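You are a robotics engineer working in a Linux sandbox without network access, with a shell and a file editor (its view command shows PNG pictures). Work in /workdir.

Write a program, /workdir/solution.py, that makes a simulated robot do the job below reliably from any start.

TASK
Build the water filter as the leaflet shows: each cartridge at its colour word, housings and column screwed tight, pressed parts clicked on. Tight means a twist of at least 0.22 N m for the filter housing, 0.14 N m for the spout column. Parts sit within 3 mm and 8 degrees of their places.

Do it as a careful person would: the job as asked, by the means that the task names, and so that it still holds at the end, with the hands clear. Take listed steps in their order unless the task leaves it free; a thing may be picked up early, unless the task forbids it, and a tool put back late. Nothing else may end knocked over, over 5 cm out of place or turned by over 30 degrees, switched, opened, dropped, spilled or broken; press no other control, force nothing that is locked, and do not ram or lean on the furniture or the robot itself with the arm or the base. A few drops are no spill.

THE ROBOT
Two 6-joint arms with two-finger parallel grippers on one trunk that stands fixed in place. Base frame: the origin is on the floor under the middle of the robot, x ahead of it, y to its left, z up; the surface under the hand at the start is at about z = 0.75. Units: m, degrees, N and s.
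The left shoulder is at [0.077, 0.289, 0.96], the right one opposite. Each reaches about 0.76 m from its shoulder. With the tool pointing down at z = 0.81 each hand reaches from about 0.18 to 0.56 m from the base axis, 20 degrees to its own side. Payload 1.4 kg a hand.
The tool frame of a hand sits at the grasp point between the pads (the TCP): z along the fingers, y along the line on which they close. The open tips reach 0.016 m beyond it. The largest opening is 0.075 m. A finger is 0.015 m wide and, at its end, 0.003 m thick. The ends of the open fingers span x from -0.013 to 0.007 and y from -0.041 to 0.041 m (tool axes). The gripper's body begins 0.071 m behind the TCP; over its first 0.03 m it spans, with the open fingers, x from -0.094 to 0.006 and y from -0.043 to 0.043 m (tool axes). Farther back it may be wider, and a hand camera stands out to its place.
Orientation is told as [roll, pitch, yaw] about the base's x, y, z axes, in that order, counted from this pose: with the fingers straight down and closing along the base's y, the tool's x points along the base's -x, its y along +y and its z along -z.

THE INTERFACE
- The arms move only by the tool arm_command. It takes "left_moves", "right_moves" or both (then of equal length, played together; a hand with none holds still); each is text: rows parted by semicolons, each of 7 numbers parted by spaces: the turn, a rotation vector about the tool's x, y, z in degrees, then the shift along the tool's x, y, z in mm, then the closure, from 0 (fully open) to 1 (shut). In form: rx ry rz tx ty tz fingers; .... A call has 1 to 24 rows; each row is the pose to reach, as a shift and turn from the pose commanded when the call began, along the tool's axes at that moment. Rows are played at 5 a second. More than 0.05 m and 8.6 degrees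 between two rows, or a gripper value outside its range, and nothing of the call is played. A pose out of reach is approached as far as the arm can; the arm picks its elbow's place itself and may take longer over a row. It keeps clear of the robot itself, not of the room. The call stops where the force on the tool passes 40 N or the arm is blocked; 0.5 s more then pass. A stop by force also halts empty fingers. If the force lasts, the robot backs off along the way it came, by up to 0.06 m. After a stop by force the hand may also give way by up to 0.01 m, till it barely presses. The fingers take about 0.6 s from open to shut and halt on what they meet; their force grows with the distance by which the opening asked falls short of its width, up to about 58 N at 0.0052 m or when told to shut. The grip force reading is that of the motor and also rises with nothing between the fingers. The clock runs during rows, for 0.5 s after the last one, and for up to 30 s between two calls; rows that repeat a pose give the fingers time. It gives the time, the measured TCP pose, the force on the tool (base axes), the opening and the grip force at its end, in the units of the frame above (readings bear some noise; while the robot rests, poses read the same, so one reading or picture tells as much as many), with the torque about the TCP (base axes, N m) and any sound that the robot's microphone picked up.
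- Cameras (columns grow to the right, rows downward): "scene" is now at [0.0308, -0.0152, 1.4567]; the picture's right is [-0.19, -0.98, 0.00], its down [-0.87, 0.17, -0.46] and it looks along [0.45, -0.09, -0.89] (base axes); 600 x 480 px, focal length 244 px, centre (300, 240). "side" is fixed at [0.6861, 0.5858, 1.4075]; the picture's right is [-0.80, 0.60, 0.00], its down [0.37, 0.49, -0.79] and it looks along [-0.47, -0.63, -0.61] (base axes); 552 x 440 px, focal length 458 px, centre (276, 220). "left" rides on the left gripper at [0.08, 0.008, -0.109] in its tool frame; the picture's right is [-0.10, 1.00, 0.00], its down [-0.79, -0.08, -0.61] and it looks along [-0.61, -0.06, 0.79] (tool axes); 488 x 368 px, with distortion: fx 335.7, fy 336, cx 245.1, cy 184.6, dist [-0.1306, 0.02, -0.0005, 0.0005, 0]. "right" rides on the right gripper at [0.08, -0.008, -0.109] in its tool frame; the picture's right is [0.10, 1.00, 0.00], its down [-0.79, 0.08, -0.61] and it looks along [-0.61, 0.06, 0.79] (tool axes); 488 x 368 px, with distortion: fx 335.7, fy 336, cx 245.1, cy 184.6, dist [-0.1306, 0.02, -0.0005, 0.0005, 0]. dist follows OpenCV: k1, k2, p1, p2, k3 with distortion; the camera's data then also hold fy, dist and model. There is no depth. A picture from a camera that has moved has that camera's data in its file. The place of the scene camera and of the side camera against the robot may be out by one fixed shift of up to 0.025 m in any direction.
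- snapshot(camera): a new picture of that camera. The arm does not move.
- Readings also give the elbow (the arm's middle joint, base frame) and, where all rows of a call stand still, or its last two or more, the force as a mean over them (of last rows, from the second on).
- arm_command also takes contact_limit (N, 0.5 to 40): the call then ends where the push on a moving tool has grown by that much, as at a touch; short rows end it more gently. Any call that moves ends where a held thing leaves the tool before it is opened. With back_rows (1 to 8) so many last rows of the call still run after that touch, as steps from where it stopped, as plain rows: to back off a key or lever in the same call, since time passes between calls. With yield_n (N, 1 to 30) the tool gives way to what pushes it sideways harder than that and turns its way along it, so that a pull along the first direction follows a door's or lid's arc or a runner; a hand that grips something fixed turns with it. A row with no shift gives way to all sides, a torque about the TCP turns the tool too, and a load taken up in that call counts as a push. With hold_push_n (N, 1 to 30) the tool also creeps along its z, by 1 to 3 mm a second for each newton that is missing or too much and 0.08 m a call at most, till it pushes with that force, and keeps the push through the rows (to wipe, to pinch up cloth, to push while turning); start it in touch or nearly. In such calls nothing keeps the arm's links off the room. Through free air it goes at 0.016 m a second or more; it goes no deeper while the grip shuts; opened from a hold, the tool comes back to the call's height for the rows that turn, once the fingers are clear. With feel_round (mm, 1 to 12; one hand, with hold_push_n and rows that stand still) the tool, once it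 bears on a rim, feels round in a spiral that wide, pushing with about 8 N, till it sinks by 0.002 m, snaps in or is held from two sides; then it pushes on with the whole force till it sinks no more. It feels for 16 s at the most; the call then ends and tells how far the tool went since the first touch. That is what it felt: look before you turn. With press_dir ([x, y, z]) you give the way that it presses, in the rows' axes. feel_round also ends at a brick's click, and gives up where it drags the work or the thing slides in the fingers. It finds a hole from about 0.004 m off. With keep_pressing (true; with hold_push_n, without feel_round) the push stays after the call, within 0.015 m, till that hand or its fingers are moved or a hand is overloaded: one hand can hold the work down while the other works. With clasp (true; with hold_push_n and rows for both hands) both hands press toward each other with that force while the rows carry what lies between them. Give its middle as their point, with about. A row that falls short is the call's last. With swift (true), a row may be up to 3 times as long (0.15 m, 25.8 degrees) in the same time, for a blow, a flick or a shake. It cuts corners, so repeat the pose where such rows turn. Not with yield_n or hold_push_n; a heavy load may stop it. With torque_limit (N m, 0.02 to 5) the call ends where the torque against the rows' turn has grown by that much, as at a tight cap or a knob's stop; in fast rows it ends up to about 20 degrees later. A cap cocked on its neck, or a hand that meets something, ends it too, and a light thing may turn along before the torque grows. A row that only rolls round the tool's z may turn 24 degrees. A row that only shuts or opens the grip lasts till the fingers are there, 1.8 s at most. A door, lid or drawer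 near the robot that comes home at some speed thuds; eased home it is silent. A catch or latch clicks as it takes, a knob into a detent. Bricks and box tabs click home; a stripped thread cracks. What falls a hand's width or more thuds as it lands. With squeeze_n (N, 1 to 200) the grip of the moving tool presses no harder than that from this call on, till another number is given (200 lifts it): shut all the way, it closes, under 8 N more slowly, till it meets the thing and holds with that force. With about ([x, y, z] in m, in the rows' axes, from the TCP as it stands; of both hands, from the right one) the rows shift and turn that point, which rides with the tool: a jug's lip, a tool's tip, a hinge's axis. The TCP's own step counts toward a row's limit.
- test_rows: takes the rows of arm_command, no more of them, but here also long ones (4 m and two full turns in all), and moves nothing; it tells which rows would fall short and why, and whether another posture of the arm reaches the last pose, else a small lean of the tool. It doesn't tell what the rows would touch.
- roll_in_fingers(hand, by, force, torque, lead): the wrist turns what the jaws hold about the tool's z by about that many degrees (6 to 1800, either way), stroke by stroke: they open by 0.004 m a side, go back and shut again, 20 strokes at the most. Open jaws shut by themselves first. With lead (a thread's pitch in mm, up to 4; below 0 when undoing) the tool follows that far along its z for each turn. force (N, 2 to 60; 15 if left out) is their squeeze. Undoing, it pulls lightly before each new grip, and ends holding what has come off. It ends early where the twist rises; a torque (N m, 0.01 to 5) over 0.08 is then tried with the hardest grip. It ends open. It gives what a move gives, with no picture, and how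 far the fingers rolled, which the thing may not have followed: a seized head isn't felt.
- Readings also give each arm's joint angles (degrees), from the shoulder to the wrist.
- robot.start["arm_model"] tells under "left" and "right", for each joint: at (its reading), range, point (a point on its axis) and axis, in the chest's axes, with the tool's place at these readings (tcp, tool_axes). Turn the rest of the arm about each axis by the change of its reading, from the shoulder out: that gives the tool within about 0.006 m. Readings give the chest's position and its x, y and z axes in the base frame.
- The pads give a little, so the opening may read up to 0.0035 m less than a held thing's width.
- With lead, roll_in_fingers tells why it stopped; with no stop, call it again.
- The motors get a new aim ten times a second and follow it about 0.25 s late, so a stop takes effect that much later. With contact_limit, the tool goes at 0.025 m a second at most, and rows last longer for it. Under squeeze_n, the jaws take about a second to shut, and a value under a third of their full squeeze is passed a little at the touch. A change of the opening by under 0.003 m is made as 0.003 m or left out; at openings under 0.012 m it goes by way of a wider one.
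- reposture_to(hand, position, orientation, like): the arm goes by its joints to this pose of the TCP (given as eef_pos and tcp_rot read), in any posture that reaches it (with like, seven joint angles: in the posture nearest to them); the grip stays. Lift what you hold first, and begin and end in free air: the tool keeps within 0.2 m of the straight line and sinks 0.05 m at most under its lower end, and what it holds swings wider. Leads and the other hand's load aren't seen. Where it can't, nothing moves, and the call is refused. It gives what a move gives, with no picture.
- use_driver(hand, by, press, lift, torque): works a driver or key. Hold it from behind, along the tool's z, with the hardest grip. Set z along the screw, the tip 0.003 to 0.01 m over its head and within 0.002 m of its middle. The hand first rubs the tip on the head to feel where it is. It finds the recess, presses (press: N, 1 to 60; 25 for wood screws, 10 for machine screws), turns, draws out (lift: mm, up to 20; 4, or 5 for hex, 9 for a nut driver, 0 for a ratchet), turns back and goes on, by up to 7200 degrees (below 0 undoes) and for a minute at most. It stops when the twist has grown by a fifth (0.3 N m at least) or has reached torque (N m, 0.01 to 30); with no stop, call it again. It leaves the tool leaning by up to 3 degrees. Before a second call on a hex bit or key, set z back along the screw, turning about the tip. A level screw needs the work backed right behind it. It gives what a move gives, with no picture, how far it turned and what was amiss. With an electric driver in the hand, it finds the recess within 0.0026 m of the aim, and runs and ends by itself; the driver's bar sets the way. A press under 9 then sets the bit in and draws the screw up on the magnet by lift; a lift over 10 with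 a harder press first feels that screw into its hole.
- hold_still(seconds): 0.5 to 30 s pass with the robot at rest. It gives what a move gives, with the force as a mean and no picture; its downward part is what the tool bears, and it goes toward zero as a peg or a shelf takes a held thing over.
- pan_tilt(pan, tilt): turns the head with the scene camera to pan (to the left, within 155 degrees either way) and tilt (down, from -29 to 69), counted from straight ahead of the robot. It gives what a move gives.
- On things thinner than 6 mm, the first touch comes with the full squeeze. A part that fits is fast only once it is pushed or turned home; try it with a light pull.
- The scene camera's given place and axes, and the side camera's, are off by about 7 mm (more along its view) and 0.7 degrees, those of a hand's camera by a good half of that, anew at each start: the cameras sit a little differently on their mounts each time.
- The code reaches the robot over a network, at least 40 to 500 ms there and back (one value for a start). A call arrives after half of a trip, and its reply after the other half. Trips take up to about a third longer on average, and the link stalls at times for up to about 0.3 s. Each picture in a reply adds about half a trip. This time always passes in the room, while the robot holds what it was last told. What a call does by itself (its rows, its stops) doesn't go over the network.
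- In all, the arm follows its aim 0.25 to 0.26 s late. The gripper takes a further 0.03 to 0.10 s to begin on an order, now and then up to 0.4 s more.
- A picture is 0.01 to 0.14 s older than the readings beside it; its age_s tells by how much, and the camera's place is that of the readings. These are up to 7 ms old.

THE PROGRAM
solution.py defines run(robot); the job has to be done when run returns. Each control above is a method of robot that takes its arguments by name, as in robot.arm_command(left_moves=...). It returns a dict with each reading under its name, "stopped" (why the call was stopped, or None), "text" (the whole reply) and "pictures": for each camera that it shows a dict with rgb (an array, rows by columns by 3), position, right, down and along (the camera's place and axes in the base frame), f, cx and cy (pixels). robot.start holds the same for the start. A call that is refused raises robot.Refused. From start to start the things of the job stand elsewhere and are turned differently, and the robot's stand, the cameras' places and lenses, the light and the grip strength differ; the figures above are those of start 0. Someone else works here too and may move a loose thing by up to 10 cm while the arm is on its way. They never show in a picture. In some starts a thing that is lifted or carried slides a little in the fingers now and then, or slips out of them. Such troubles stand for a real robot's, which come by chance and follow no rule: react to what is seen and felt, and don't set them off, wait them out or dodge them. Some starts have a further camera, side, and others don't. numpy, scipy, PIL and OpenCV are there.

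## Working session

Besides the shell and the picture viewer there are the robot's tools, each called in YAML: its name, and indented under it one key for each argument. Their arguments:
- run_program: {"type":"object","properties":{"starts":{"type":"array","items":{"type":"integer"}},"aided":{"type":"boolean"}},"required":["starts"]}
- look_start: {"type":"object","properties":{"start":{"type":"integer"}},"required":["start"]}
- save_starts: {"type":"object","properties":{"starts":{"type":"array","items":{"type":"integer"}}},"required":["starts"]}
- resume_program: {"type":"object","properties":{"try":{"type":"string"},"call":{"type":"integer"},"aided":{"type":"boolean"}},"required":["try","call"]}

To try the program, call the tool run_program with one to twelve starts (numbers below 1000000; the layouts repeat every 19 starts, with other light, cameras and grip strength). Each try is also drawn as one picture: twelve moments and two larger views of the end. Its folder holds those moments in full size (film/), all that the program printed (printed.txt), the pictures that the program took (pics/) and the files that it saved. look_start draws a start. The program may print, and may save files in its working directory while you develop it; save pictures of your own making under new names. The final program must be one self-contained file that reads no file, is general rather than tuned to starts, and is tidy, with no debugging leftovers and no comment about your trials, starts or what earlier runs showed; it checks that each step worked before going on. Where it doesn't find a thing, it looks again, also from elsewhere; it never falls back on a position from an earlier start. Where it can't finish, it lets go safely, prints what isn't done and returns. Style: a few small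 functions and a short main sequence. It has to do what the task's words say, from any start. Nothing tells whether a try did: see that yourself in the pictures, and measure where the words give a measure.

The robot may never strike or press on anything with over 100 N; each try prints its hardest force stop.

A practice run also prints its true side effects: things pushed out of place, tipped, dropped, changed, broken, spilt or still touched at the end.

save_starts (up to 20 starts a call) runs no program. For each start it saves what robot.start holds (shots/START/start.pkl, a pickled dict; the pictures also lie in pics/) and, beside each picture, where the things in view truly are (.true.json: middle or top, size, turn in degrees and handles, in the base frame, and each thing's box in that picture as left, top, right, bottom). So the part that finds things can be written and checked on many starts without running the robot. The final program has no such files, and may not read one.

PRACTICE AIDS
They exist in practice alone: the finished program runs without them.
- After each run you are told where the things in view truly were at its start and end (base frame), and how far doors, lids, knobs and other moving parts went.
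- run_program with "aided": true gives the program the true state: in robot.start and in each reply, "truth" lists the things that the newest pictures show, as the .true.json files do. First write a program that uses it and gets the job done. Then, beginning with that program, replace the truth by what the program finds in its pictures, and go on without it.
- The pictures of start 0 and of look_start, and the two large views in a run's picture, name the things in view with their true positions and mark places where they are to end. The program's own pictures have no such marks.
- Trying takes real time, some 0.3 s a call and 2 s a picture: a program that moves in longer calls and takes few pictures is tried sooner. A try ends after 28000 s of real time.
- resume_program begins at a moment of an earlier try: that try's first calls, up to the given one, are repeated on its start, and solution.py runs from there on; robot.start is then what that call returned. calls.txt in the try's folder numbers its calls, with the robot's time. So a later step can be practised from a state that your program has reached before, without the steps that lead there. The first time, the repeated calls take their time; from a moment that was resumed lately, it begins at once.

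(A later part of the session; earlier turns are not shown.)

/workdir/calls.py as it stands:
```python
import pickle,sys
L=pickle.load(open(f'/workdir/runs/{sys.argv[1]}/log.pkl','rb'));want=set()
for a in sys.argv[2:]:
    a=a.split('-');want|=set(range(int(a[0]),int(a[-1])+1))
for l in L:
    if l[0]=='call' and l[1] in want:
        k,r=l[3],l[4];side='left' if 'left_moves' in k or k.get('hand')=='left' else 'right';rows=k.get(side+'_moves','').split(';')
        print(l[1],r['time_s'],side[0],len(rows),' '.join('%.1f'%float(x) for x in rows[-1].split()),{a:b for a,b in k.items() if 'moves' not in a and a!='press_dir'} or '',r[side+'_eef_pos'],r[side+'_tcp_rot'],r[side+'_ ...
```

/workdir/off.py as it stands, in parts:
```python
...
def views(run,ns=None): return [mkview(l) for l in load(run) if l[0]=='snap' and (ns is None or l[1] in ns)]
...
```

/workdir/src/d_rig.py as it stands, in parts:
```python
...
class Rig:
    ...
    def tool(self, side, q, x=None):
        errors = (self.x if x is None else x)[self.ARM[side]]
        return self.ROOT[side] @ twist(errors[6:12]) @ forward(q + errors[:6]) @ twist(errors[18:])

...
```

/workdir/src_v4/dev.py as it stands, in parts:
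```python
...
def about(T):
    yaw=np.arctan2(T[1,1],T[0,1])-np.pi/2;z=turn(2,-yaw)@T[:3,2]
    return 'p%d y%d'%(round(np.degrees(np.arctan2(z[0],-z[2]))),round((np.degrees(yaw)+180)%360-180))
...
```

```bash
cd /workdir; cat src/k_job.py src/dev.py; cat x1.py
```

```text
# ---------------------------------------------------------------- the job

def leaflet(rig):
    """The parts and their places on the base, in the leaflet's order."""
    colours = 'white cartridge', 'black cartridge', 'orange cartridge'
    sockets = sorted(range(3), key=lambda k: carry(rig.base(), SOCKETS[k])[1])
    return ([('seal', SOCKETS[k]) for k in sockets] + [(colours[k], SOCKETS[k]) for k in sockets]
            + [(kind, SOCKETS[k]) for kind in ('cap', 'housing') for k in sockets]
            + [('strainer', INLET), ('limiter', OUTLET), ('elbow', INLET), ('column', OUTLET), ('knob', PIN), ('spout', OUTLET)])


def persist(bench, action, *arguments):
    """Does a step, and tries again after a mishap."""
    for attempt in range(6):
        try:
            if attempt:
                recover(bench, keep=attempt % 2 or arguments[:1] == ('spout',))
            return action(bench, *arguments)
        except Mishap as mishap:
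            say('  MISHAP', mishap)
            trouble = mishap
    raise Unfinished(trouble)


def run(robot):
    bench, steps = Bench(robot), None
    try:
        persist(bench, Bench.take_stock)
        steps = leaflet(bench.rig)
        while steps:
            kind, place = steps[0]
            mark(bench, steps)
            persist(bench, mount, kind, flat(*place + UP * PARTS[kind].seat * MM, -np.pi / 2))
            steps.pop(0)
    except Unfinished as trouble:
        print(f'Stopped: {trouble}. Not mounted:', ', '.join(kind for kind, _ in steps) if steps else 'all parts')
        with contextlib.suppress(Mishap):
            recover(bench, keep=False)
    for hand in bench.hands:
        with contextlib.suppress(Mishap):
            hand.go(*bench.route(hand, hand.parking))


import pickle,time,traceback
np.set_printoptions(precision=1,suppress=True,linewidth=200)
LOG=[];_out=open('dev.txt','w');TIGHT=lambda *a:None;ONLY=None;STOP=None;BLOB=None;SPY=[]
def say(*a): print(*a,file=_out,flush=True)
def deg(T): x=untwist(T);return np.r_[np.degrees(x[:3]),x[3:]*1000].round(1)
def about(T):
    yaw=np.arctan2(T[1,1],T[0,1])-np.pi/2;z=turn(2,-yaw)@T[:3,2]
    return 'p%d y%d'%(round(np.degrees(np.arctan2(z[0],-z[2]))),round((np.degrees(yaw)+180)%360-180))
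def extra(r):
    return {k:str(v)[:90] for k,v in r.items() if not(k.startswith(('left_','right_','chest','head','stopped')) or k in('text','time_s','truth','pictures') or 'allow a turn' in k or 'so far' in k)}
class Spy:
    def __init__(s,robot): s.r=robot;s.start=robot.start;s.Refused=robot.Refused;s.n=0;s.last=robot.start;s.truth=robot.start.get('truth',[]);SPY.append(s)
    def __getattr__(s,name):
        def call(**k):
            s.n+=1;r=getattr(s.r,name)(**k);s.truth=r.get('truth',s.truth)
            if name=='snapshot': s.pic=r['pictures'][k['camera']]
            else:
                s.last=r;o={a:b for a,b in k.items() if not a.endswith('_moves')}
                LOG.append(('call',s.n,name,k,{a:b for a,b in r.items() if a not in('pictures','truth','text')}))
                if (r.get('stopped') and 'torque grew' not in r['stopped']) or extra(r): say('   #%d %.0fs'%(s.n,r['time_s']),o or '',(r.get('stopped') or '')[:90],extra(r) or '')
            return r
        return call
_look=Hand.look
def look(h):
    v=_look(h);v.n=h.robot.n;v.rec=dict(pic=h.robot.pic,q=h.q.copy(),mount=h.mount,x=h.rig.x.copy(),P=h.rig.P.copy(),width=h.width,truth=h.robot.truth,fits=[],things=[(t.kind,t.pose(),t.mounted) for t in BENCH[0].things])
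    LOG.append(('snap',h.robot.n,h.side,v.rec));return v
Hand.look=look
def fitted(view,thing,T,quality,seen):
    view.rec['fits'].append((thing.kind,thing.pose(),T,quality,view.pose.copy()))
    say('    #%d fit'%view.n,thing.kind[:9],'held' if view.hand.load is thing else '','q %.2f seen %.2f'%(quality,seen),deg(inv(thing.pose())@T)[:3],((T-thing.pose())[:3,3]*1000).round(1),'z %.1f'%(T[2,3]*1000))
def TRUE(name,p):
    c=[t for t in SPY[0].truth if name in t['name']]
    return min(c,key=lambda t:norm(np.array(t['centre'][:2])-p[:2])) if c else {}
def SEALS(thing): t=TRUE('seal',thing.pose()[:3,3]);return t and (t['tilt'],t['foot_top_z'])
VN={}
def VAR(hand,name,options):
    VN[name]=VN.get(name,int(abs(SPY[0].start['left_eef_pos'][0]*1e4+SPY[0].start['right_eef_pos'][1]*1e4)))+1;o=options[VN[name]%len(options)];say('    VAR',name,o);return o
BENCH=[];_init=Bench.__init__
def init(b,robot): _init(b,robot);BENCH.append(b)
Bench.__init__=init
HK=('asked','way','read','q','opening','trusted','aligned','aim','mount','width')
def mark(b,steps):
    n=SPY[0].n;car=lambda t:'base' if t.carrier==b.rig.base else 'world'
    th=lambda L:[(t.kind,car(t),t.local,t.mounted) for t in L]
    LOG.append(('mark',n,dict(x=b.rig.x.copy(),P=b.rig.P.copy(),hands=[{k:copy.deepcopy(getattr(h,k)) for k in HK} for h in b.hands],things=th(b.things),vacant=list(b.vacant),left=len(steps))))
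    say('MARK',n,'t=%.0f'%SPY[0].last['time_s'],'step',19-len(steps) if not ONLY else 0,steps[0][0],'cpu %.0f'%time.process_time())
    if STOP and 19-len(steps)>=STOP: raise Unfinished('dev stop')
def restore(b,d):
    b.rig.x,b.rig.P,b.rig.found=d['x'].copy(),d['P'].copy(),True;b.vacant=list(d['vacant']);b.things=[]
    for h,s in zip(b.hands,d['hands']): vars(h).update(s)
    for kind,car,local,mounted in d['things']:
        t=Thing(kind,local);t.carrier=b.rig.base if car=='base' else world;t.mounted=mounted;b.things.append(t)
_run=run
def run(robot):
    global leaflet
    spy=Spy(robot)
    if BLOB:
        spy.n,d,start=pickle.loads(zlib.decompress(base64.b85decode(BLOB)));spy.start=spy.last=start;_leaflet=leaflet
        Bench.take_stock=lambda b:restore(b,d);leaflet=lambda rig:_leaflet(rig)[-d['left']:]
    elif ONLY:
        _leaflet=leaflet;leaflet=lambda rig:[_leaflet(rig)[k-1] for k in ONLY]
    if not BLOB: LOG.append(('start',{k:v for k,v in robot.start.items() if k.startswith(('left_','right_','time'))}|{'pictures':{s:{k:v for k,v in robot.start['pictures'][s].items() if k!='rgb'} for s in('left','right')}}))
    try: _run(spy)
    except Exception: say(traceback.format_exc());print('EXC')
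    say('END',spy.n,'t=%.0f'%spy.last['time_s'],'cpu %.0f'%time.process_time())
    if BLOB: LOG.append(('start',start))
    pickle.dump(LOG,open('log.pkl','wb'))
ONLY=[1,2,3,16,17,18]
def TIGHT(hand,T,G,angle):
    most=VAR(hand,'most',(.4,.4,.9));hand.jaws(0,squeeze_n=58)
    for more in (0,2,4,6,9,12,16,20,25,30,36,42,50):
        a,_=swing(hand,T,G,angle+more-.1,angle+more,rest=3);r=hand.robot.last
        say('      static',more,'%.1f'%(a-angle),r[hand.side+'_ft_torque'][2],r[hand.side+'_ft_force'],hand.heard,TRUE('column',T[:3,3]).get('yaw'),TRUE('column',T[:3,3]).get('foot_top_z'))
        if r[hand.side+'_ft_torque'][2]>most: break
```

```bash
cd /workdir; cat off.py; cat t17.py; cat t18.py; cat p3.py; cat ed.py; cat st.sh; ls runs
```

```text
import glob,pickle,time,sys,os,json
for f in sorted(glob.glob('/workdir/src/[a-z]_*.py')): exec(compile(open(f).read(),f,'exec'))
exec(open('/workdir/src/dev.py').read().replace("open('dev.txt','w')","sys.stdout"))
from vis import show,tile
np.set_printoptions(precision=2,suppress=True,linewidth=200)
class H_: load=None
def rundir(run): return sorted(glob.glob(f'/workdir/runs/{run}*'))[-1] if not os.path.isdir(f'/workdir/runs/{run}') else f'/workdir/runs/{run}'
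def load(run): return pickle.load(open(rundir(run)+'/log.pkl','rb'))
def mkview(l,x=None):
    d=l[3];rig=Rig();rig.x=(d.get('x2',d['x']) if x is None else x).copy();rig.P=d['P'].copy();h=H_();h.side=l[2];h.q=d['q'];h.mount=d['mount'];h.width=d['width']
    v=View(d['pic'],rig.camera(h));v.rig=rig;v.hand=h;v.tool=rig.tool(h.side,h.q);v.raw=d['pic']['rgb'];v.truth=d['truth'];v.n=l[1];v.side=l[2];v.fits=d.get('fits',[]);v.things=d.get('things',[]);v.rec={'fits':[]}
    v.gripper=v.project(gripper_pieces(h.width),v.tool);v.mask();v.q=h.q;v.tag=d.get('tag')
    return v
def views(run,ns=None): return [mkview(l) for l in load(run) if l[0]=='snap' and (ns is None or l[1] in ns)]
def benchof(v):
    b=Bench.__new__(Bench);b.rig=v.rig;b.things=[];b.vacant=[];b.phantoms=[]
    for k,T,m in v.things: t=Thing(k,T);t.mounted=m;b.things.append(t)
    return b
def label(im,t):
    im=np.ascontiguousarray(im);cv2.putText(im,str(t),(4,18),0,.6,(255,255,0),2);return im
def overlay(v):
    out=[]
    for kind,T0,T,q,pose in v.fits:
        p=v.pose;v.pose=pose;out.append((v.project(PARTS[kind].shape.outline(carry(inv(T),pose[:3,3]))[0],T),(255,0,255) if q>.2 else (255,255,0)));v.pose=p
    return out
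def mosaic(V,cols=4,s=1,out='v/a.png',pts=overlay,box=None):
    tile([label(show(v.raw,None,s,box=box,gain=200/np.percentile(v.raw,97),pts=pts(v))[::-1,::-1],f'#{v.n}') for v in V],out,cols)
if __name__=='__main__':
    ns=set()
    for a in sys.argv[2].split(','): a=a.split('-');ns|=set(range(int(a[0]),int(a[-1])+1))
    V=views(sys.argv[1],ns);mosaic(V,int(sys.argv[3]) if len(sys.argv)>3 else min(4,len(V)),float(sys.argv[4]) if len(sys.argv)>4 else 1);print([v.n for v in V])
from off import *
TN={'housing':'filter housing','orange cartridge':'mineral','black cartridge':'carbon','white cartridge':'sediment','cap':'cartridge cap','limiter':'limiter','strainer':'strainer','column':'column','seal':'seal','elbow':'elbow'}
def G_of(r,s,rig): return rig.tool(s,inverse(inv(Rig.ROOT[s])@frame(Rotation.from_euler('xyz',r[s+'_tcp_rot'],degrees=True).as_matrix()@DOWN,r[s+'_eef_pos'])))
for run in sys.argv[1:]:
    L=[l for l in load(run) if l[0] in('call','snap')];out=[]
    for i,l in enumerate(L):
        if l[0]=='call' and l[3].get('squeeze_n') in (8,20,30,35,40,50):
            s='left' if 'left_moves' in l[3] else 'right'
            a=[x for x in L[:i] if x[0]=='snap'][-1][3];b=next((x for x in L[i:] if x[0]=='snap'),None)
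            if not b or not a['fits'] or len(b[3]['fits'])<1 or b[1]-l[1]>8: continue
            kind=a['fits'][-1][0];n=b[1];b=b[3]
            if kind not in TN or b['fits'][0][0]!=kind: continue
            rig=Rig();rig.x=a['x'];G0=G_of(l[4],s,rig);rig.x=b['x'];G1=rig.tool(s,b['q'])
            f=lambda d,G:min((t for t in d['truth'] if TN[kind] in t['name']),key=lambda t:norm(t['centre']-G[:3,3]),default=None)
            t0,t1=f(a,G0),f(b,G1)
            if not t0 or not t1 or norm(t1['centre']-G1[:3,3])>.12: continue
            d=(inv(G1)@[*t1['centre'],1]-inv(G0)@[*t0['centre'],1])[:3];d=G1[:3,:3]@d*1000
            rose=(L[i+1][4][s+'_eef_pos'][2]-l[4][s+'_eef_pos'][2])*1000
            out.append('%s#%d %.0f%s%s'%(kind[:3],n,d[2],' t%d'%t1['tilt'] if t1['tilt']>3 else '',' (rose %.0f)'%rose if d[2]<-5 else ''))
    print(run,' | '.join(out))
from off import *
# close-ups of the last fit in given snapshots: run:n ...
ims=[]
for a in sys.argv[2:]:
    run,ns=a.split(':')
    for v in views('025_start'+run if len(run)<4 else run,[int(n) for n in ns.split(',')]):
        k,T0,T,q,pose=v.fits[0];v.pose=pose
        c=v.project(carry(T,PARTS[k].shape.corners));m=c.mean(0);h=int(sys.argv[1])
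        x0,y0=int(np.clip(m[0]-h,0,488-2*h)),int(np.clip(m[1]-h,0,368-2*h))
        pts=[(v.project(PARTS[k].shape.outline(carry(inv(T0),pose[:3,3]))[0],T0),(255,255,0))]
        ims.append(label(show(v.raw,None,360/(2*h),box=(x0,y0,x0+2*h,y0+2*h),gain=230/np.percentile(v.raw,97),pts=pts)[::-1,::-1],f'{run}#{v.n} {about(v.tool)}'))
tile(ims,'v/a.png',4)
from off import *
NAME={'filter housing':'housing','mineral cartridge':'orange cartridge','carbon cartridge':'black cartridge','sediment cartridge':'white cartridge','cartridge cap':'cap','flow limiter':'limiter','housing seal':'seal','inlet elbow':'elbow'}
class Fake:
    def __init__(s,st): s.start=st
def layout(s):
    T={}
    for f in glob.glob(f'shots/{s}/pics/*.true.json'):
        for t in json.load(open(f))['things']: T[(t['name'],tuple(t['centre']))]=t
    b=Bench(Fake(pickle.load(open(f'shots/{s}/start.pkl','rb'))));pass
    for t in T.values():
        if t['name']=='filter base': b.rig.x[48:]=*t['centre'][:2],rad(t['yaw'])
        elif t['name'] in NAME: b.things.append(Thing(NAME[t['name']],flat(*t['centre'][:2],.759 if 'seal' in t['name'] else .754,np.pi)))
    el=[t for t in b.things if t.kind=='elbow'][0];el.local[0,3]+=.007;p=el.local[:3,3]
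    for k,d in(('strainer',(-.015,.065)),('knob',(-.011,-.069)),('column',(.1225,-.017)),('spout',(.098,-.141))): b.things.append(Thing(k,flat(p[0]+d[0],p[1]+d[1],.754,np.pi)))
    return b
if __name__=='__main__':
  for s in map(int,sys.argv[1:]):
    b=layout(s);t0=time.time();out=[]
    for kind,place in leaflet(b.rig):
        seat=flat(*place+UP*PARTS[kind].seat*MM,-np.pi/2);txt=kind[:3]
        for _ in range(3):
            things=[t for t in b.things if t.kind==kind and not t.mounted];target=seat_site(b,things[0],seat)
            thing=min(things,key=lambda thing:min(plan(b,grips(kind),Site(b,thing,thing.pose()),target).cost,20)+30*apart(thing.pose(),target.T))
            total,(_,hand,grip,poses),direct=plan_transfer(b,thing,target)
            if total==np.inf: txt+=' !!!INF';break
            txt+=' %s%s l%d %s c%.0f'%('' if direct else 'RELAY ',hand.side[0],round(grip.level*1000),about(poses[1]@grip.frame).replace(' ',''),total)
            if kind not in('seal','spout') and not b.on_base(thing.pose()[:3,3]): b.vacant.append(thing.pose()[:3,3])
            thing.put(poses[1])
            if direct: break
        thing.put(b.rig.base()@seat);thing.mounted=True
        if kind in THREADS:
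            try: h,g,T,span=plan_strokes(b,thing);txt+=' [%s l%d %s %d]'%(h.side[0],round(g.level*1000),about(T@g.frame).replace(' ',''),span)
            except Mishap: txt+=' [!!!]'
        if kind=='seal':
            c=[plan(b,PINCHES,Site(b,thing,thing.pose()@flat(0,0,0,a),.035,keyed=True)) for a in rad([0,45,90,135])];w=max(c,key=lambda p:p.cost);txt+=' (%.0f %s)'%(w.cost,w.grip and about(w.poses[0]@w.grip.frame)[:3])
        out.append(txt)
    print('S%d %.0fs'%(s,time.time()-t0),'; '.join(out))
def sub(p,*pairs):
    import glob
    p=glob.glob('/workdir/src/'+p+'*.py')[0];s=open(p).read()
    for old,new in zip(pairs[::2],pairs[1::2]):
        assert s.count(old)==1,(p,old,s.count(old));s=s.replace(old,new)
    open(p,'w').write(s)
st () 
{ 
    awk -v a="step $2 " -v b="step $(($3+1)) " 'index($0,"MARK")==1&&index($0,a){p=1} index($0,"MARK")==1&&index($0,b){p=0} p' runs/$1/dev.txt | cut -c1-${4:-140}
}
002_start5
003_start0
004_start0
005_start0
005_start15
005_start4
006_start4
007_start4
008_start4
009_start4
010_start4
011_start4
012_start4
013_start4
014_start4
015_start11
016_start4
017_start4
018_start4
019_start1
019_start13
019_start16
019_start5
020_start19
020_start20
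020_start26
020_start30
020_start33
020_start36
021_start4
022_start4
023_start38
023_start42
023_start45
023_start47
024_start57
024_start58
024_start59
024_start60
024_start61
024_start62
024_start63
024_start64
024_start65
024_start66
024_start67
024_start68
025_start100
025_start102
025_start106
025_start107
025_start111
025_start97
026_start106
027_start106
```

```bash
cd /workdir; python3 t17.py 025_start107 025_start111 025_start97 025_start100 025_start102 025_start106; grep -n -A8 -B8 "#217 " runs/025_start107/dev.txt | cut -c1-170; grep -c . runs/025_start111/dev.txt; cat runs/025_start111/printed.txt | tail -20 | cut -c1-300
```

```text
025_start107 sea#89 -5 t12 (rose 23) | sea#138 2 | sea#161 -3 t10 | ora#180 3 | bla#217 -26 (rose 33) | bla#320 -3
025_start111 sea#88 0 | sea#109 0 t11 | sea#134 6 | ora#148 2 | bla#169 2 | whi#187 2 | cap#210 4 | cap#230 1 | cap#266 2 | hou#312 1 | hou#376 -27 (rose 31) | hou#404 1 | hou#482 -19 (rose 35) | hou#508 -33 (rose 30)
025_start97 sea#87 1 | sea#108 1 | sea#130 -0 t8 | ora#158 2 | bla#175 1 | whi#194 -1 | cap#212 2 | cap#283 1 | cap#303 2 | cap#329 -1 | hou#348 2 | hou#414 -3 | hou#493 -2 | str#566 1 | lim#585 1 | elb#603 2
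025_start100 sea#87 2 | sea#110 2 | sea#131 2 | whi#153 1 | bla#171 0 | ora#190 -1 | cap#210 1 | cap#252 -0 | cap#289 0 | hou#306 -0 | hou#381 1 | hou#465 0 | hou#540 -1 | str#622 1 | lim#643 -1 | elb#665 1 | elb#679 0
025_start102 sea#101 3 t4 | sea#128 -1 | sea#165 2 | ora#188 1 | bla#211 3 | whi#229 1 | whi#253 2 | cap#314 1 | cap#332 1 | cap#350 2 | hou#379 1 | hou#453 3 | hou#467 0 | hou#547 0
025_start106 sea#89 1 | sea#103 1 | sea#139 3 | ora#155 -0 | bla#177 1 | whi#215 2
116-    #208 fit orange ca  q 0.35 seen 0.87 [-0.7 -0.9  0. ] [ 0.4  0.2 -1.8] z 778.2
117-MARK 208 t=430 step 5 black cartridge cpu 56
118-  plan black cartridge [426. 169. 754.] 0.2 left direct p27 y-20 p27 y-38 level 50
119-    #210 fit black car  q 0.48 seen 0.77 [0.  0.2 0. ] [-0.4 -0.6 -0.6] z 753.1
120-    #213 fit black car  q 0.59 seen 0.83 [ 0.   0.2 -0. ] [-1.7 -0.2 -0.5] z 753.2
121-   at grasp [ 0.3  0.3 -0.1  0.6  0.2  1.1]
122-   width 37.0 of 38.0
123-   lag 2.2
124:    #217 fit black car held q 0.38 seen 0.60 [-0.2  0.4 -0. ] [-0.5 -0.6 -1.7] z 808.6
125:    #217 fit black car held q 0.35 seen 0.63 [-0.4  1.5  0.4] [-0.7 -0.4 -2.1] z 808.2
126-    base True [-0.1  1.1 -1.2]
127-     peck tries 2 miss [-0.4 -0.1] depth -4.2
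128-     peck tries 3 miss [-0.7  0.3] depth -4.0
129-     peck tries 6 miss [ 1.2 -0.9] depth -4.0
130-     peck tries 1 miss [ 0.3 -0.6] depth -4.1
131-     peck tries 3 miss [0.6 0.2] depth -3.9
132-     peck tries 4 miss [-1.2  0.7] depth -4.1
133-     peck tries 7 miss [ 1.  -1.1] depth -4.1
324
Stopped: no housing was found. Not mounted: housing, strainer, limiter, elbow, column, knob, spout
```

```bash
cd /workdir; grep -n -A12 -B6 -m1 "#376 " runs/025_start111/dev.txt | cut -c1-170; echo; grep -n -A25 -B6 -m1 "#482 " runs/025_start111/dev.txt | cut -c1-170; grep -h "left the tool\|slid\|slip" runs/02[0-5]*/dev.txt | cut -c1-200 | head -20
```

```text
224-  plan housing [490. 344. 754.] 1.1 left direct p34 y21 p34 y-25 level 69
225-    #368 fit housing  q 0.56 seen 0.60 [-0.  0.  0.] [ 0.2 -0.1 -0.6] z 753.1
226-    #371 fit housing  q 0.34 seen 0.64 [-0.  0. -0.] [ 0.8  2.3 -0.2] z 753.5
227-   at grasp [ 0.1  0.1  0.   2.1 -2.   0.1]
228-   width 53.0 of 53.0
229-   lag 4.1
230:    #376 fit housing held q 0.01 seen 0.59 [ 0.8 -0.2 -0. ] [ 1.3  2.7 -1.6] z 905.9
231-    #376 fit housing held q 0.02 seen 0.44 [-2.6  1.1 -0. ] [-13.4  -4.5  -0.7] z 906.8
232-  MISHAP the housing does not lie well in the fingers
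233-    #381 fit housing held q 0.01 seen 0.59 [ 1.2 -0.5 -0. ] [ 1.8  2.7 -2. ] z 904.5
234-    #381 fit housing held q 0.01 seen 0.46 [-2.4  1.   0.1] [-12.8  -3.4  -1.5] z 905.0
235-  MISHAP the housing does not lie well in the fingers
236-   #385 733s   {'heard': 'thud'}
237-    #386 fit housing held q 0.00 seen 0.62 [-0.  0. -0.] [0. 0. 0.] z 779.0
238-    #386 fit housing held q 0.00 seen 0.41 [-0.  0. -0.] [-12.  -2.   0.] z 779.0
239-   put down [ 0.1 -4.8  0.  23.   0.1 27.1]
240-  plan housing [647. 284. 753.] 1.1 left direct p34 y-2 p34 y-25 level 69
241-    #392 fit housing  q 0.12 seen 0.61 [ 0. -0.  0.] [-15.4  -5.7   0.5] z 754.2
242-    #394 fit housing  q 0.45 seen 1.00 [0.1 0.  0. ] [-20.1  -6.6  -4.1] z 749.6

282-  plan housing [310. 356. 754.] 0.6 left direct p27 y13 p27 y-18 level 69
283-    #474 fit housing  q 0.58 seen 0.60 [0. 0. 0.] [ 0.9 -1.5 -0.4] z 753.3
284-    #477 fit housing  q 0.35 seen 0.59 [ 0.1  0.1 -0. ] [-1.7  0.9  2. ] z 755.7
285-   at grasp [ 0.1 -0.9 -0.  -3.7 -0.7 -1.4]
286-   width 51.9 of 53.0
287-   lag -0.3
288:    #482 fit housing held q 0.00 seen 0.53 [-0.1  0.8  0. ] [-2.   0.3 -0.3] z 893.6
289-    #482 fit housing held q 0.01 seen 0.38 [-1.2 -1.9 -0.2] [-14.3  -4.7   2. ] z 895.8
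290-  MISHAP the housing does not lie well in the fingers
291-    #487 fit housing held q 0.01 seen 0.59 [-1.2  0.4  0. ] [-1.5  0.6 -0.7] z 905.8
292-    #487 fit housing held q 0.02 seen 0.38 [-2.   2.4  0. ] [-14.9  12.5  -0.9] z 905.6
293-  MISHAP the housing does not lie well in the fingers
294-   #491 939s   {'heard': 'thud'}
295-    #492 fit housing held q 0.01 seen 0.62 [-0.1  0.  -0. ] [-0.1 -0.3 -1.2] z 775.6
296-    #492 fit housing held q 0.01 seen 0.88 [ 0.3 -4.5 -0.8] [ 6.3  1.2 -4.9] z 771.9
297-   put down [ 0.  -5.  -0.1 25.2 -1.9 22.1]
298-  plan housing [516. 346. 753.] 2.5 left direct p41 y6 p41 y-48 level 69
299-    #498 fit housing  q 0.57 seen 0.60 [0. 0. 0.] [-15.1  -3.3  -0.5] z 753.2
300-  plan housing [501. 343. 753.] 2.5 left direct p41 y6 p41 y-48 level 69
301-    #500 fit housing  q 0.57 seen 0.60 [0. 0. 0.] [-0.6  0.2  0.1] z 753.8
302-    #503 fit housing  q 0.31 seen 0.39 [ 0.  0. -0.] [0.2 1.5 1. ] z 754.7
303-   at grasp [ 0.3  0.2  0.1  1.8 -1.6  2.3]
304-   width 52.0 of 53.0
305-   lag 4.4
306-    #508 fit housing held q 0.00 seen 0.43 [-0.  0. -0.] [0. 0. 0.] z 916.0
307-    #508 fit housing held q 0.01 seen 0.08 [-0.  0. -0.] [-14.  14.   0.] z 916.0
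308-  MISHAP the housing does not lie well in the fingers
309-    #513 fit housing held q 0.00 seen 0.43 [0. 0. 0.] [0. 0. 0.] z 914.3
310-    #513 fit housing held q 0.05 seen 0.08 [ 2.5 -0.  -0. ] [-14.6  -9.1  -0. ] z 914.3
311-  MISHAP the housing does not lie well in the fingers
312-    #518 fit housing held q 0.00 seen 0.43 [-0. -0.  0.] [0. 0. 0.] z 792.7
313-    #518 fit housing held q 0.03 seen 0.14 [-0. -0.  0.] [-14.  -6.   0.] z 792.7
   #143 327s  stopped in row 7 (left hand): the held thing left the tool; the commanded pose is now the  
  MISHAP stopped in row 7 (left hand): the held thing left the tool; the commanded pose is now the measured one
   #152 350s  stopped in row 6 (left hand): the held thing left the tool; the commanded pose is now the  
  MISHAP stopped in row 6 (left hand): the held thing left the tool; the commanded pose is now the measured one
   #162 369s  stopped in row 4 (left hand): the held thing left the tool; the commanded pose is now the  
  MISHAP stopped in row 4 (left hand): the held thing left the tool; the commanded pose is now the measured one
   #111 242s  stopped in row 3 (right hand): the held thing left the tool; the commanded pose is now the 
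  MISHAP stopped in row 3 (right hand): the held thing left the tool; the commanded pose is now the measured one
```

```bash
cd /workdir; cat > t30.py <<'E'
from off import *
for v in views('025_start111',[371,376,381,386,477,482,487,503,508,513]):
    print(v.n,about(v.tool),(v.tool[:3,3]*1000).round(),[(t['name'][:9]+t['name'][-3:],(np.array(t['centre'])*1000).round().astype(int).tolist(),t['tilt']) for t in v.truth if any(k in t['name'] for k in('cap','filter hous','cartridge'))])
E
python3 t30.py | cut -c1-700; python3 off.py 025_start111 371,376,381,477,482,503,508,513 4 .8; python3 calls.py 025_start111 371-376 | cut -c1-250
```

```text
371 p34 y21 [483. 340. 837.] [('sediment dge', [482, 39, 834], 0), ('cartridgecap', [483, 38, 887], 0), ('carbon cadge', [484, -43, 834], 0), ('cartridgecap', [484, -43, 887], 0), ('mineral cdge', [487, -125, 834], 0), ('cartridgecap', [487, -126, 887], 0), ('filter hoing', [307, 354, 820], 0), ('filter hoing', [486, -126, 851], 0), ('filter hoing', [487, 348, 820], 0)]
376 p34 y-25 [470. -44. 992.] [('sediment dge', [482, 39, 834], 0), ('cartridgecap', [483, 38, 887], 0), ('carbon cadge', [484, -45, 834], 1), ('cartridgecap', [484, -45, 887], 1), ('mineral cdge', [487, -125, 834], 0), ('cartridgecap', [487, -126, 887], 0), ('filter hoing', [307, 354, 820], 0), ('filter hoing', [486, -126, 851], 0), ('filter hoing', [480, -38, 947], 2)]
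381 p34 y-25 [471. -48. 991.] [('sediment dge', [482, 39, 834], 0), ('cartridgecap', [483, 38, 887], 0), ('carbon cadge', [485, -46, 835], 4), ('cartridgecap', [486, -49, 888], 4), ('mineral cdge', [487, -125, 834], 0), ('cartridgecap', [487, -126, 887], 0), ('filter hoing', [307, 354, 820], 0), ('filter hoing', [486, -126, 851], 0), ('filter hoing', [482, -41, 947], 2)]
386 p34 y-2 [618. 281. 864.] [('sediment dge', [482, 39, 834], 0), ('cartridgecap', [482, 39, 887], 0), ('carbon cadge', [484, -44, 834], 0), ('cartridgecap', [622, 145, 762], 90), ('mineral cdge', [487, -125, 834], 0), ('cartridgecap', [487, -126, 887], 0), ('filter hoing', [307, 354, 820], 0), ('filter hoing', [486, -126, 851], 0), ('filter hoing', [620, 289, 818], 3)]
477 p27 y13 [305. 353. 838.] [('sediment dge', [482, 39, 834], 0), ('cartridgecap', [482, 39, 887], 0), ('carbon cadge', [483, -43, 834], 0), ('cartridgecap', [622, 145, 762], 90), ('mineral cdge', [487, -125, 834], 0), ('cartridgecap', [487, -126, 887], 0), ('filter hoing', [307, 354, 820], 0), ('filter hoing', [486, -126, 851], 0), ('filter hoing', [484, -44, 851], 0)]
482 p26 y-18 [470.  36. 983.] [('sediment dge', [482, 39, 834], 0), ('cartridgecap', [482, 39, 887], 0), ('carbon cadge', [483, -43, 834], 0), ('cartridgecap', [622, 145, 762], 90), ('mineral cdge', [487, -125, 834], 0), ('cartridgecap', [487, -126, 887], 0), ('filter hoing', [476, 42, 939], 2), ('filter hoing', [486, -126, 851], 0), ('filter hoing', [484, -44, 851], 0)]
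487 p28 y-33 [474.  37. 996.] [('sediment dge', [482, 39, 834], 0), ('cartridgecap', [482, 39, 887], 0), ('carbon cadge', [483, -43, 834], 0), ('cartridgecap', [622, 145, 762], 90), ('mineral cdge', [487, -125, 834], 0), ('cartridgecap', [487, -126, 887], 0), ('filter hoing', [479, 41, 953], 4), ('filter hoing', [486, -126, 851], 0), ('filter hoing', [484, -44, 851], 0)]
503 p41 y6 [495. 343. 837.] [('sediment dge', [482, 38, 834], 0), ('cartridgecap', [466, 95, 763], 131), ('carbon cadge', [483, -43, 834], 0), ('cartridgecap', [622, 145, 762], 90), ('mineral cdge', [487, -125, 834], 0), ('cartridgecap', [487, -126, 887], 0), ('filter hoing', [497, 349, 820], 0), ('filter hoing', [486, -126, 851], 0), ('filter hoing', [484, -44, 851], 0)]
508 p43 y-48 [475.  32. 998.] [('sediment dge', [482, 38, 834], 0), ('cartridgecap', [466, 95, 763], 131), ('carbon cadge', [483, -43, 834], 0), ('cartridgecap', [622, 145, 762], 90), ('mineral cdge', [487, -125, 834], 0), ('cartridgecap', [487, -126, 887], 0), ('filter hoing', [483, 36, 948], 3), ('filter hoing', [486, -126, 851], 0), ('filter hoing', [484, -44, 851], 0)]
513 p42 y12 [468.  35. 997.] [('sediment dge', [485, 37, 835], 4), ('cartridgecap', [466, 95, 763], 131), ('carbon cadge', [483, -43, 834], 0), ('cartridgecap', [622, 145, 762], 90), ('mineral cdge', [487, -125, 834], 0), ('cartridgecap', [487, -126, 887], 0), ('filter hoing', [476, 41, 946], 2), ('filter hoing', [486, -126, 851], 0), ('filter hoing', [484, -44, 851], 0)]
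[371, 376, 381, 477, 482, 503, 508, 513]
372 710.8 l 3 1.2 -1.6 0.4 -15.6 -2.6 -9.5 0.1  [0.4855, 0.3464, 0.8352] [-2.6, -33.0, 25.3] [-0.1, -0.6, -0.2] 0.0695 0.1 
373 712.6 l 3 0.0 -0.0 0.0 0.0 0.0 -0.0 1.0 {'squeeze_n': 35} [0.4856, 0.3479, 0.8354] [-2.6, -33.0, 25.2] [0.0, -0.4, 0.2] 0.053 31.2 
374 714.8 l 6 -0.0 0.1 0.0 -17.7 -0.8 -29.2 1.0  [0.4833, 0.3477, 0.8662] [-2.5, -32.9, 25.2] [-0.7, -0.2, -1.2] 0.0525 29.0 
375 720.3 l 24 26.3 2.3 38.3 78.9 -356.8 -179.8 1.0  [0.4784, -0.0361, 0.9954] [-3.3, -33.5, -20.5] [5.0, -3.0, 4.2] 0.0525 28.8 
```

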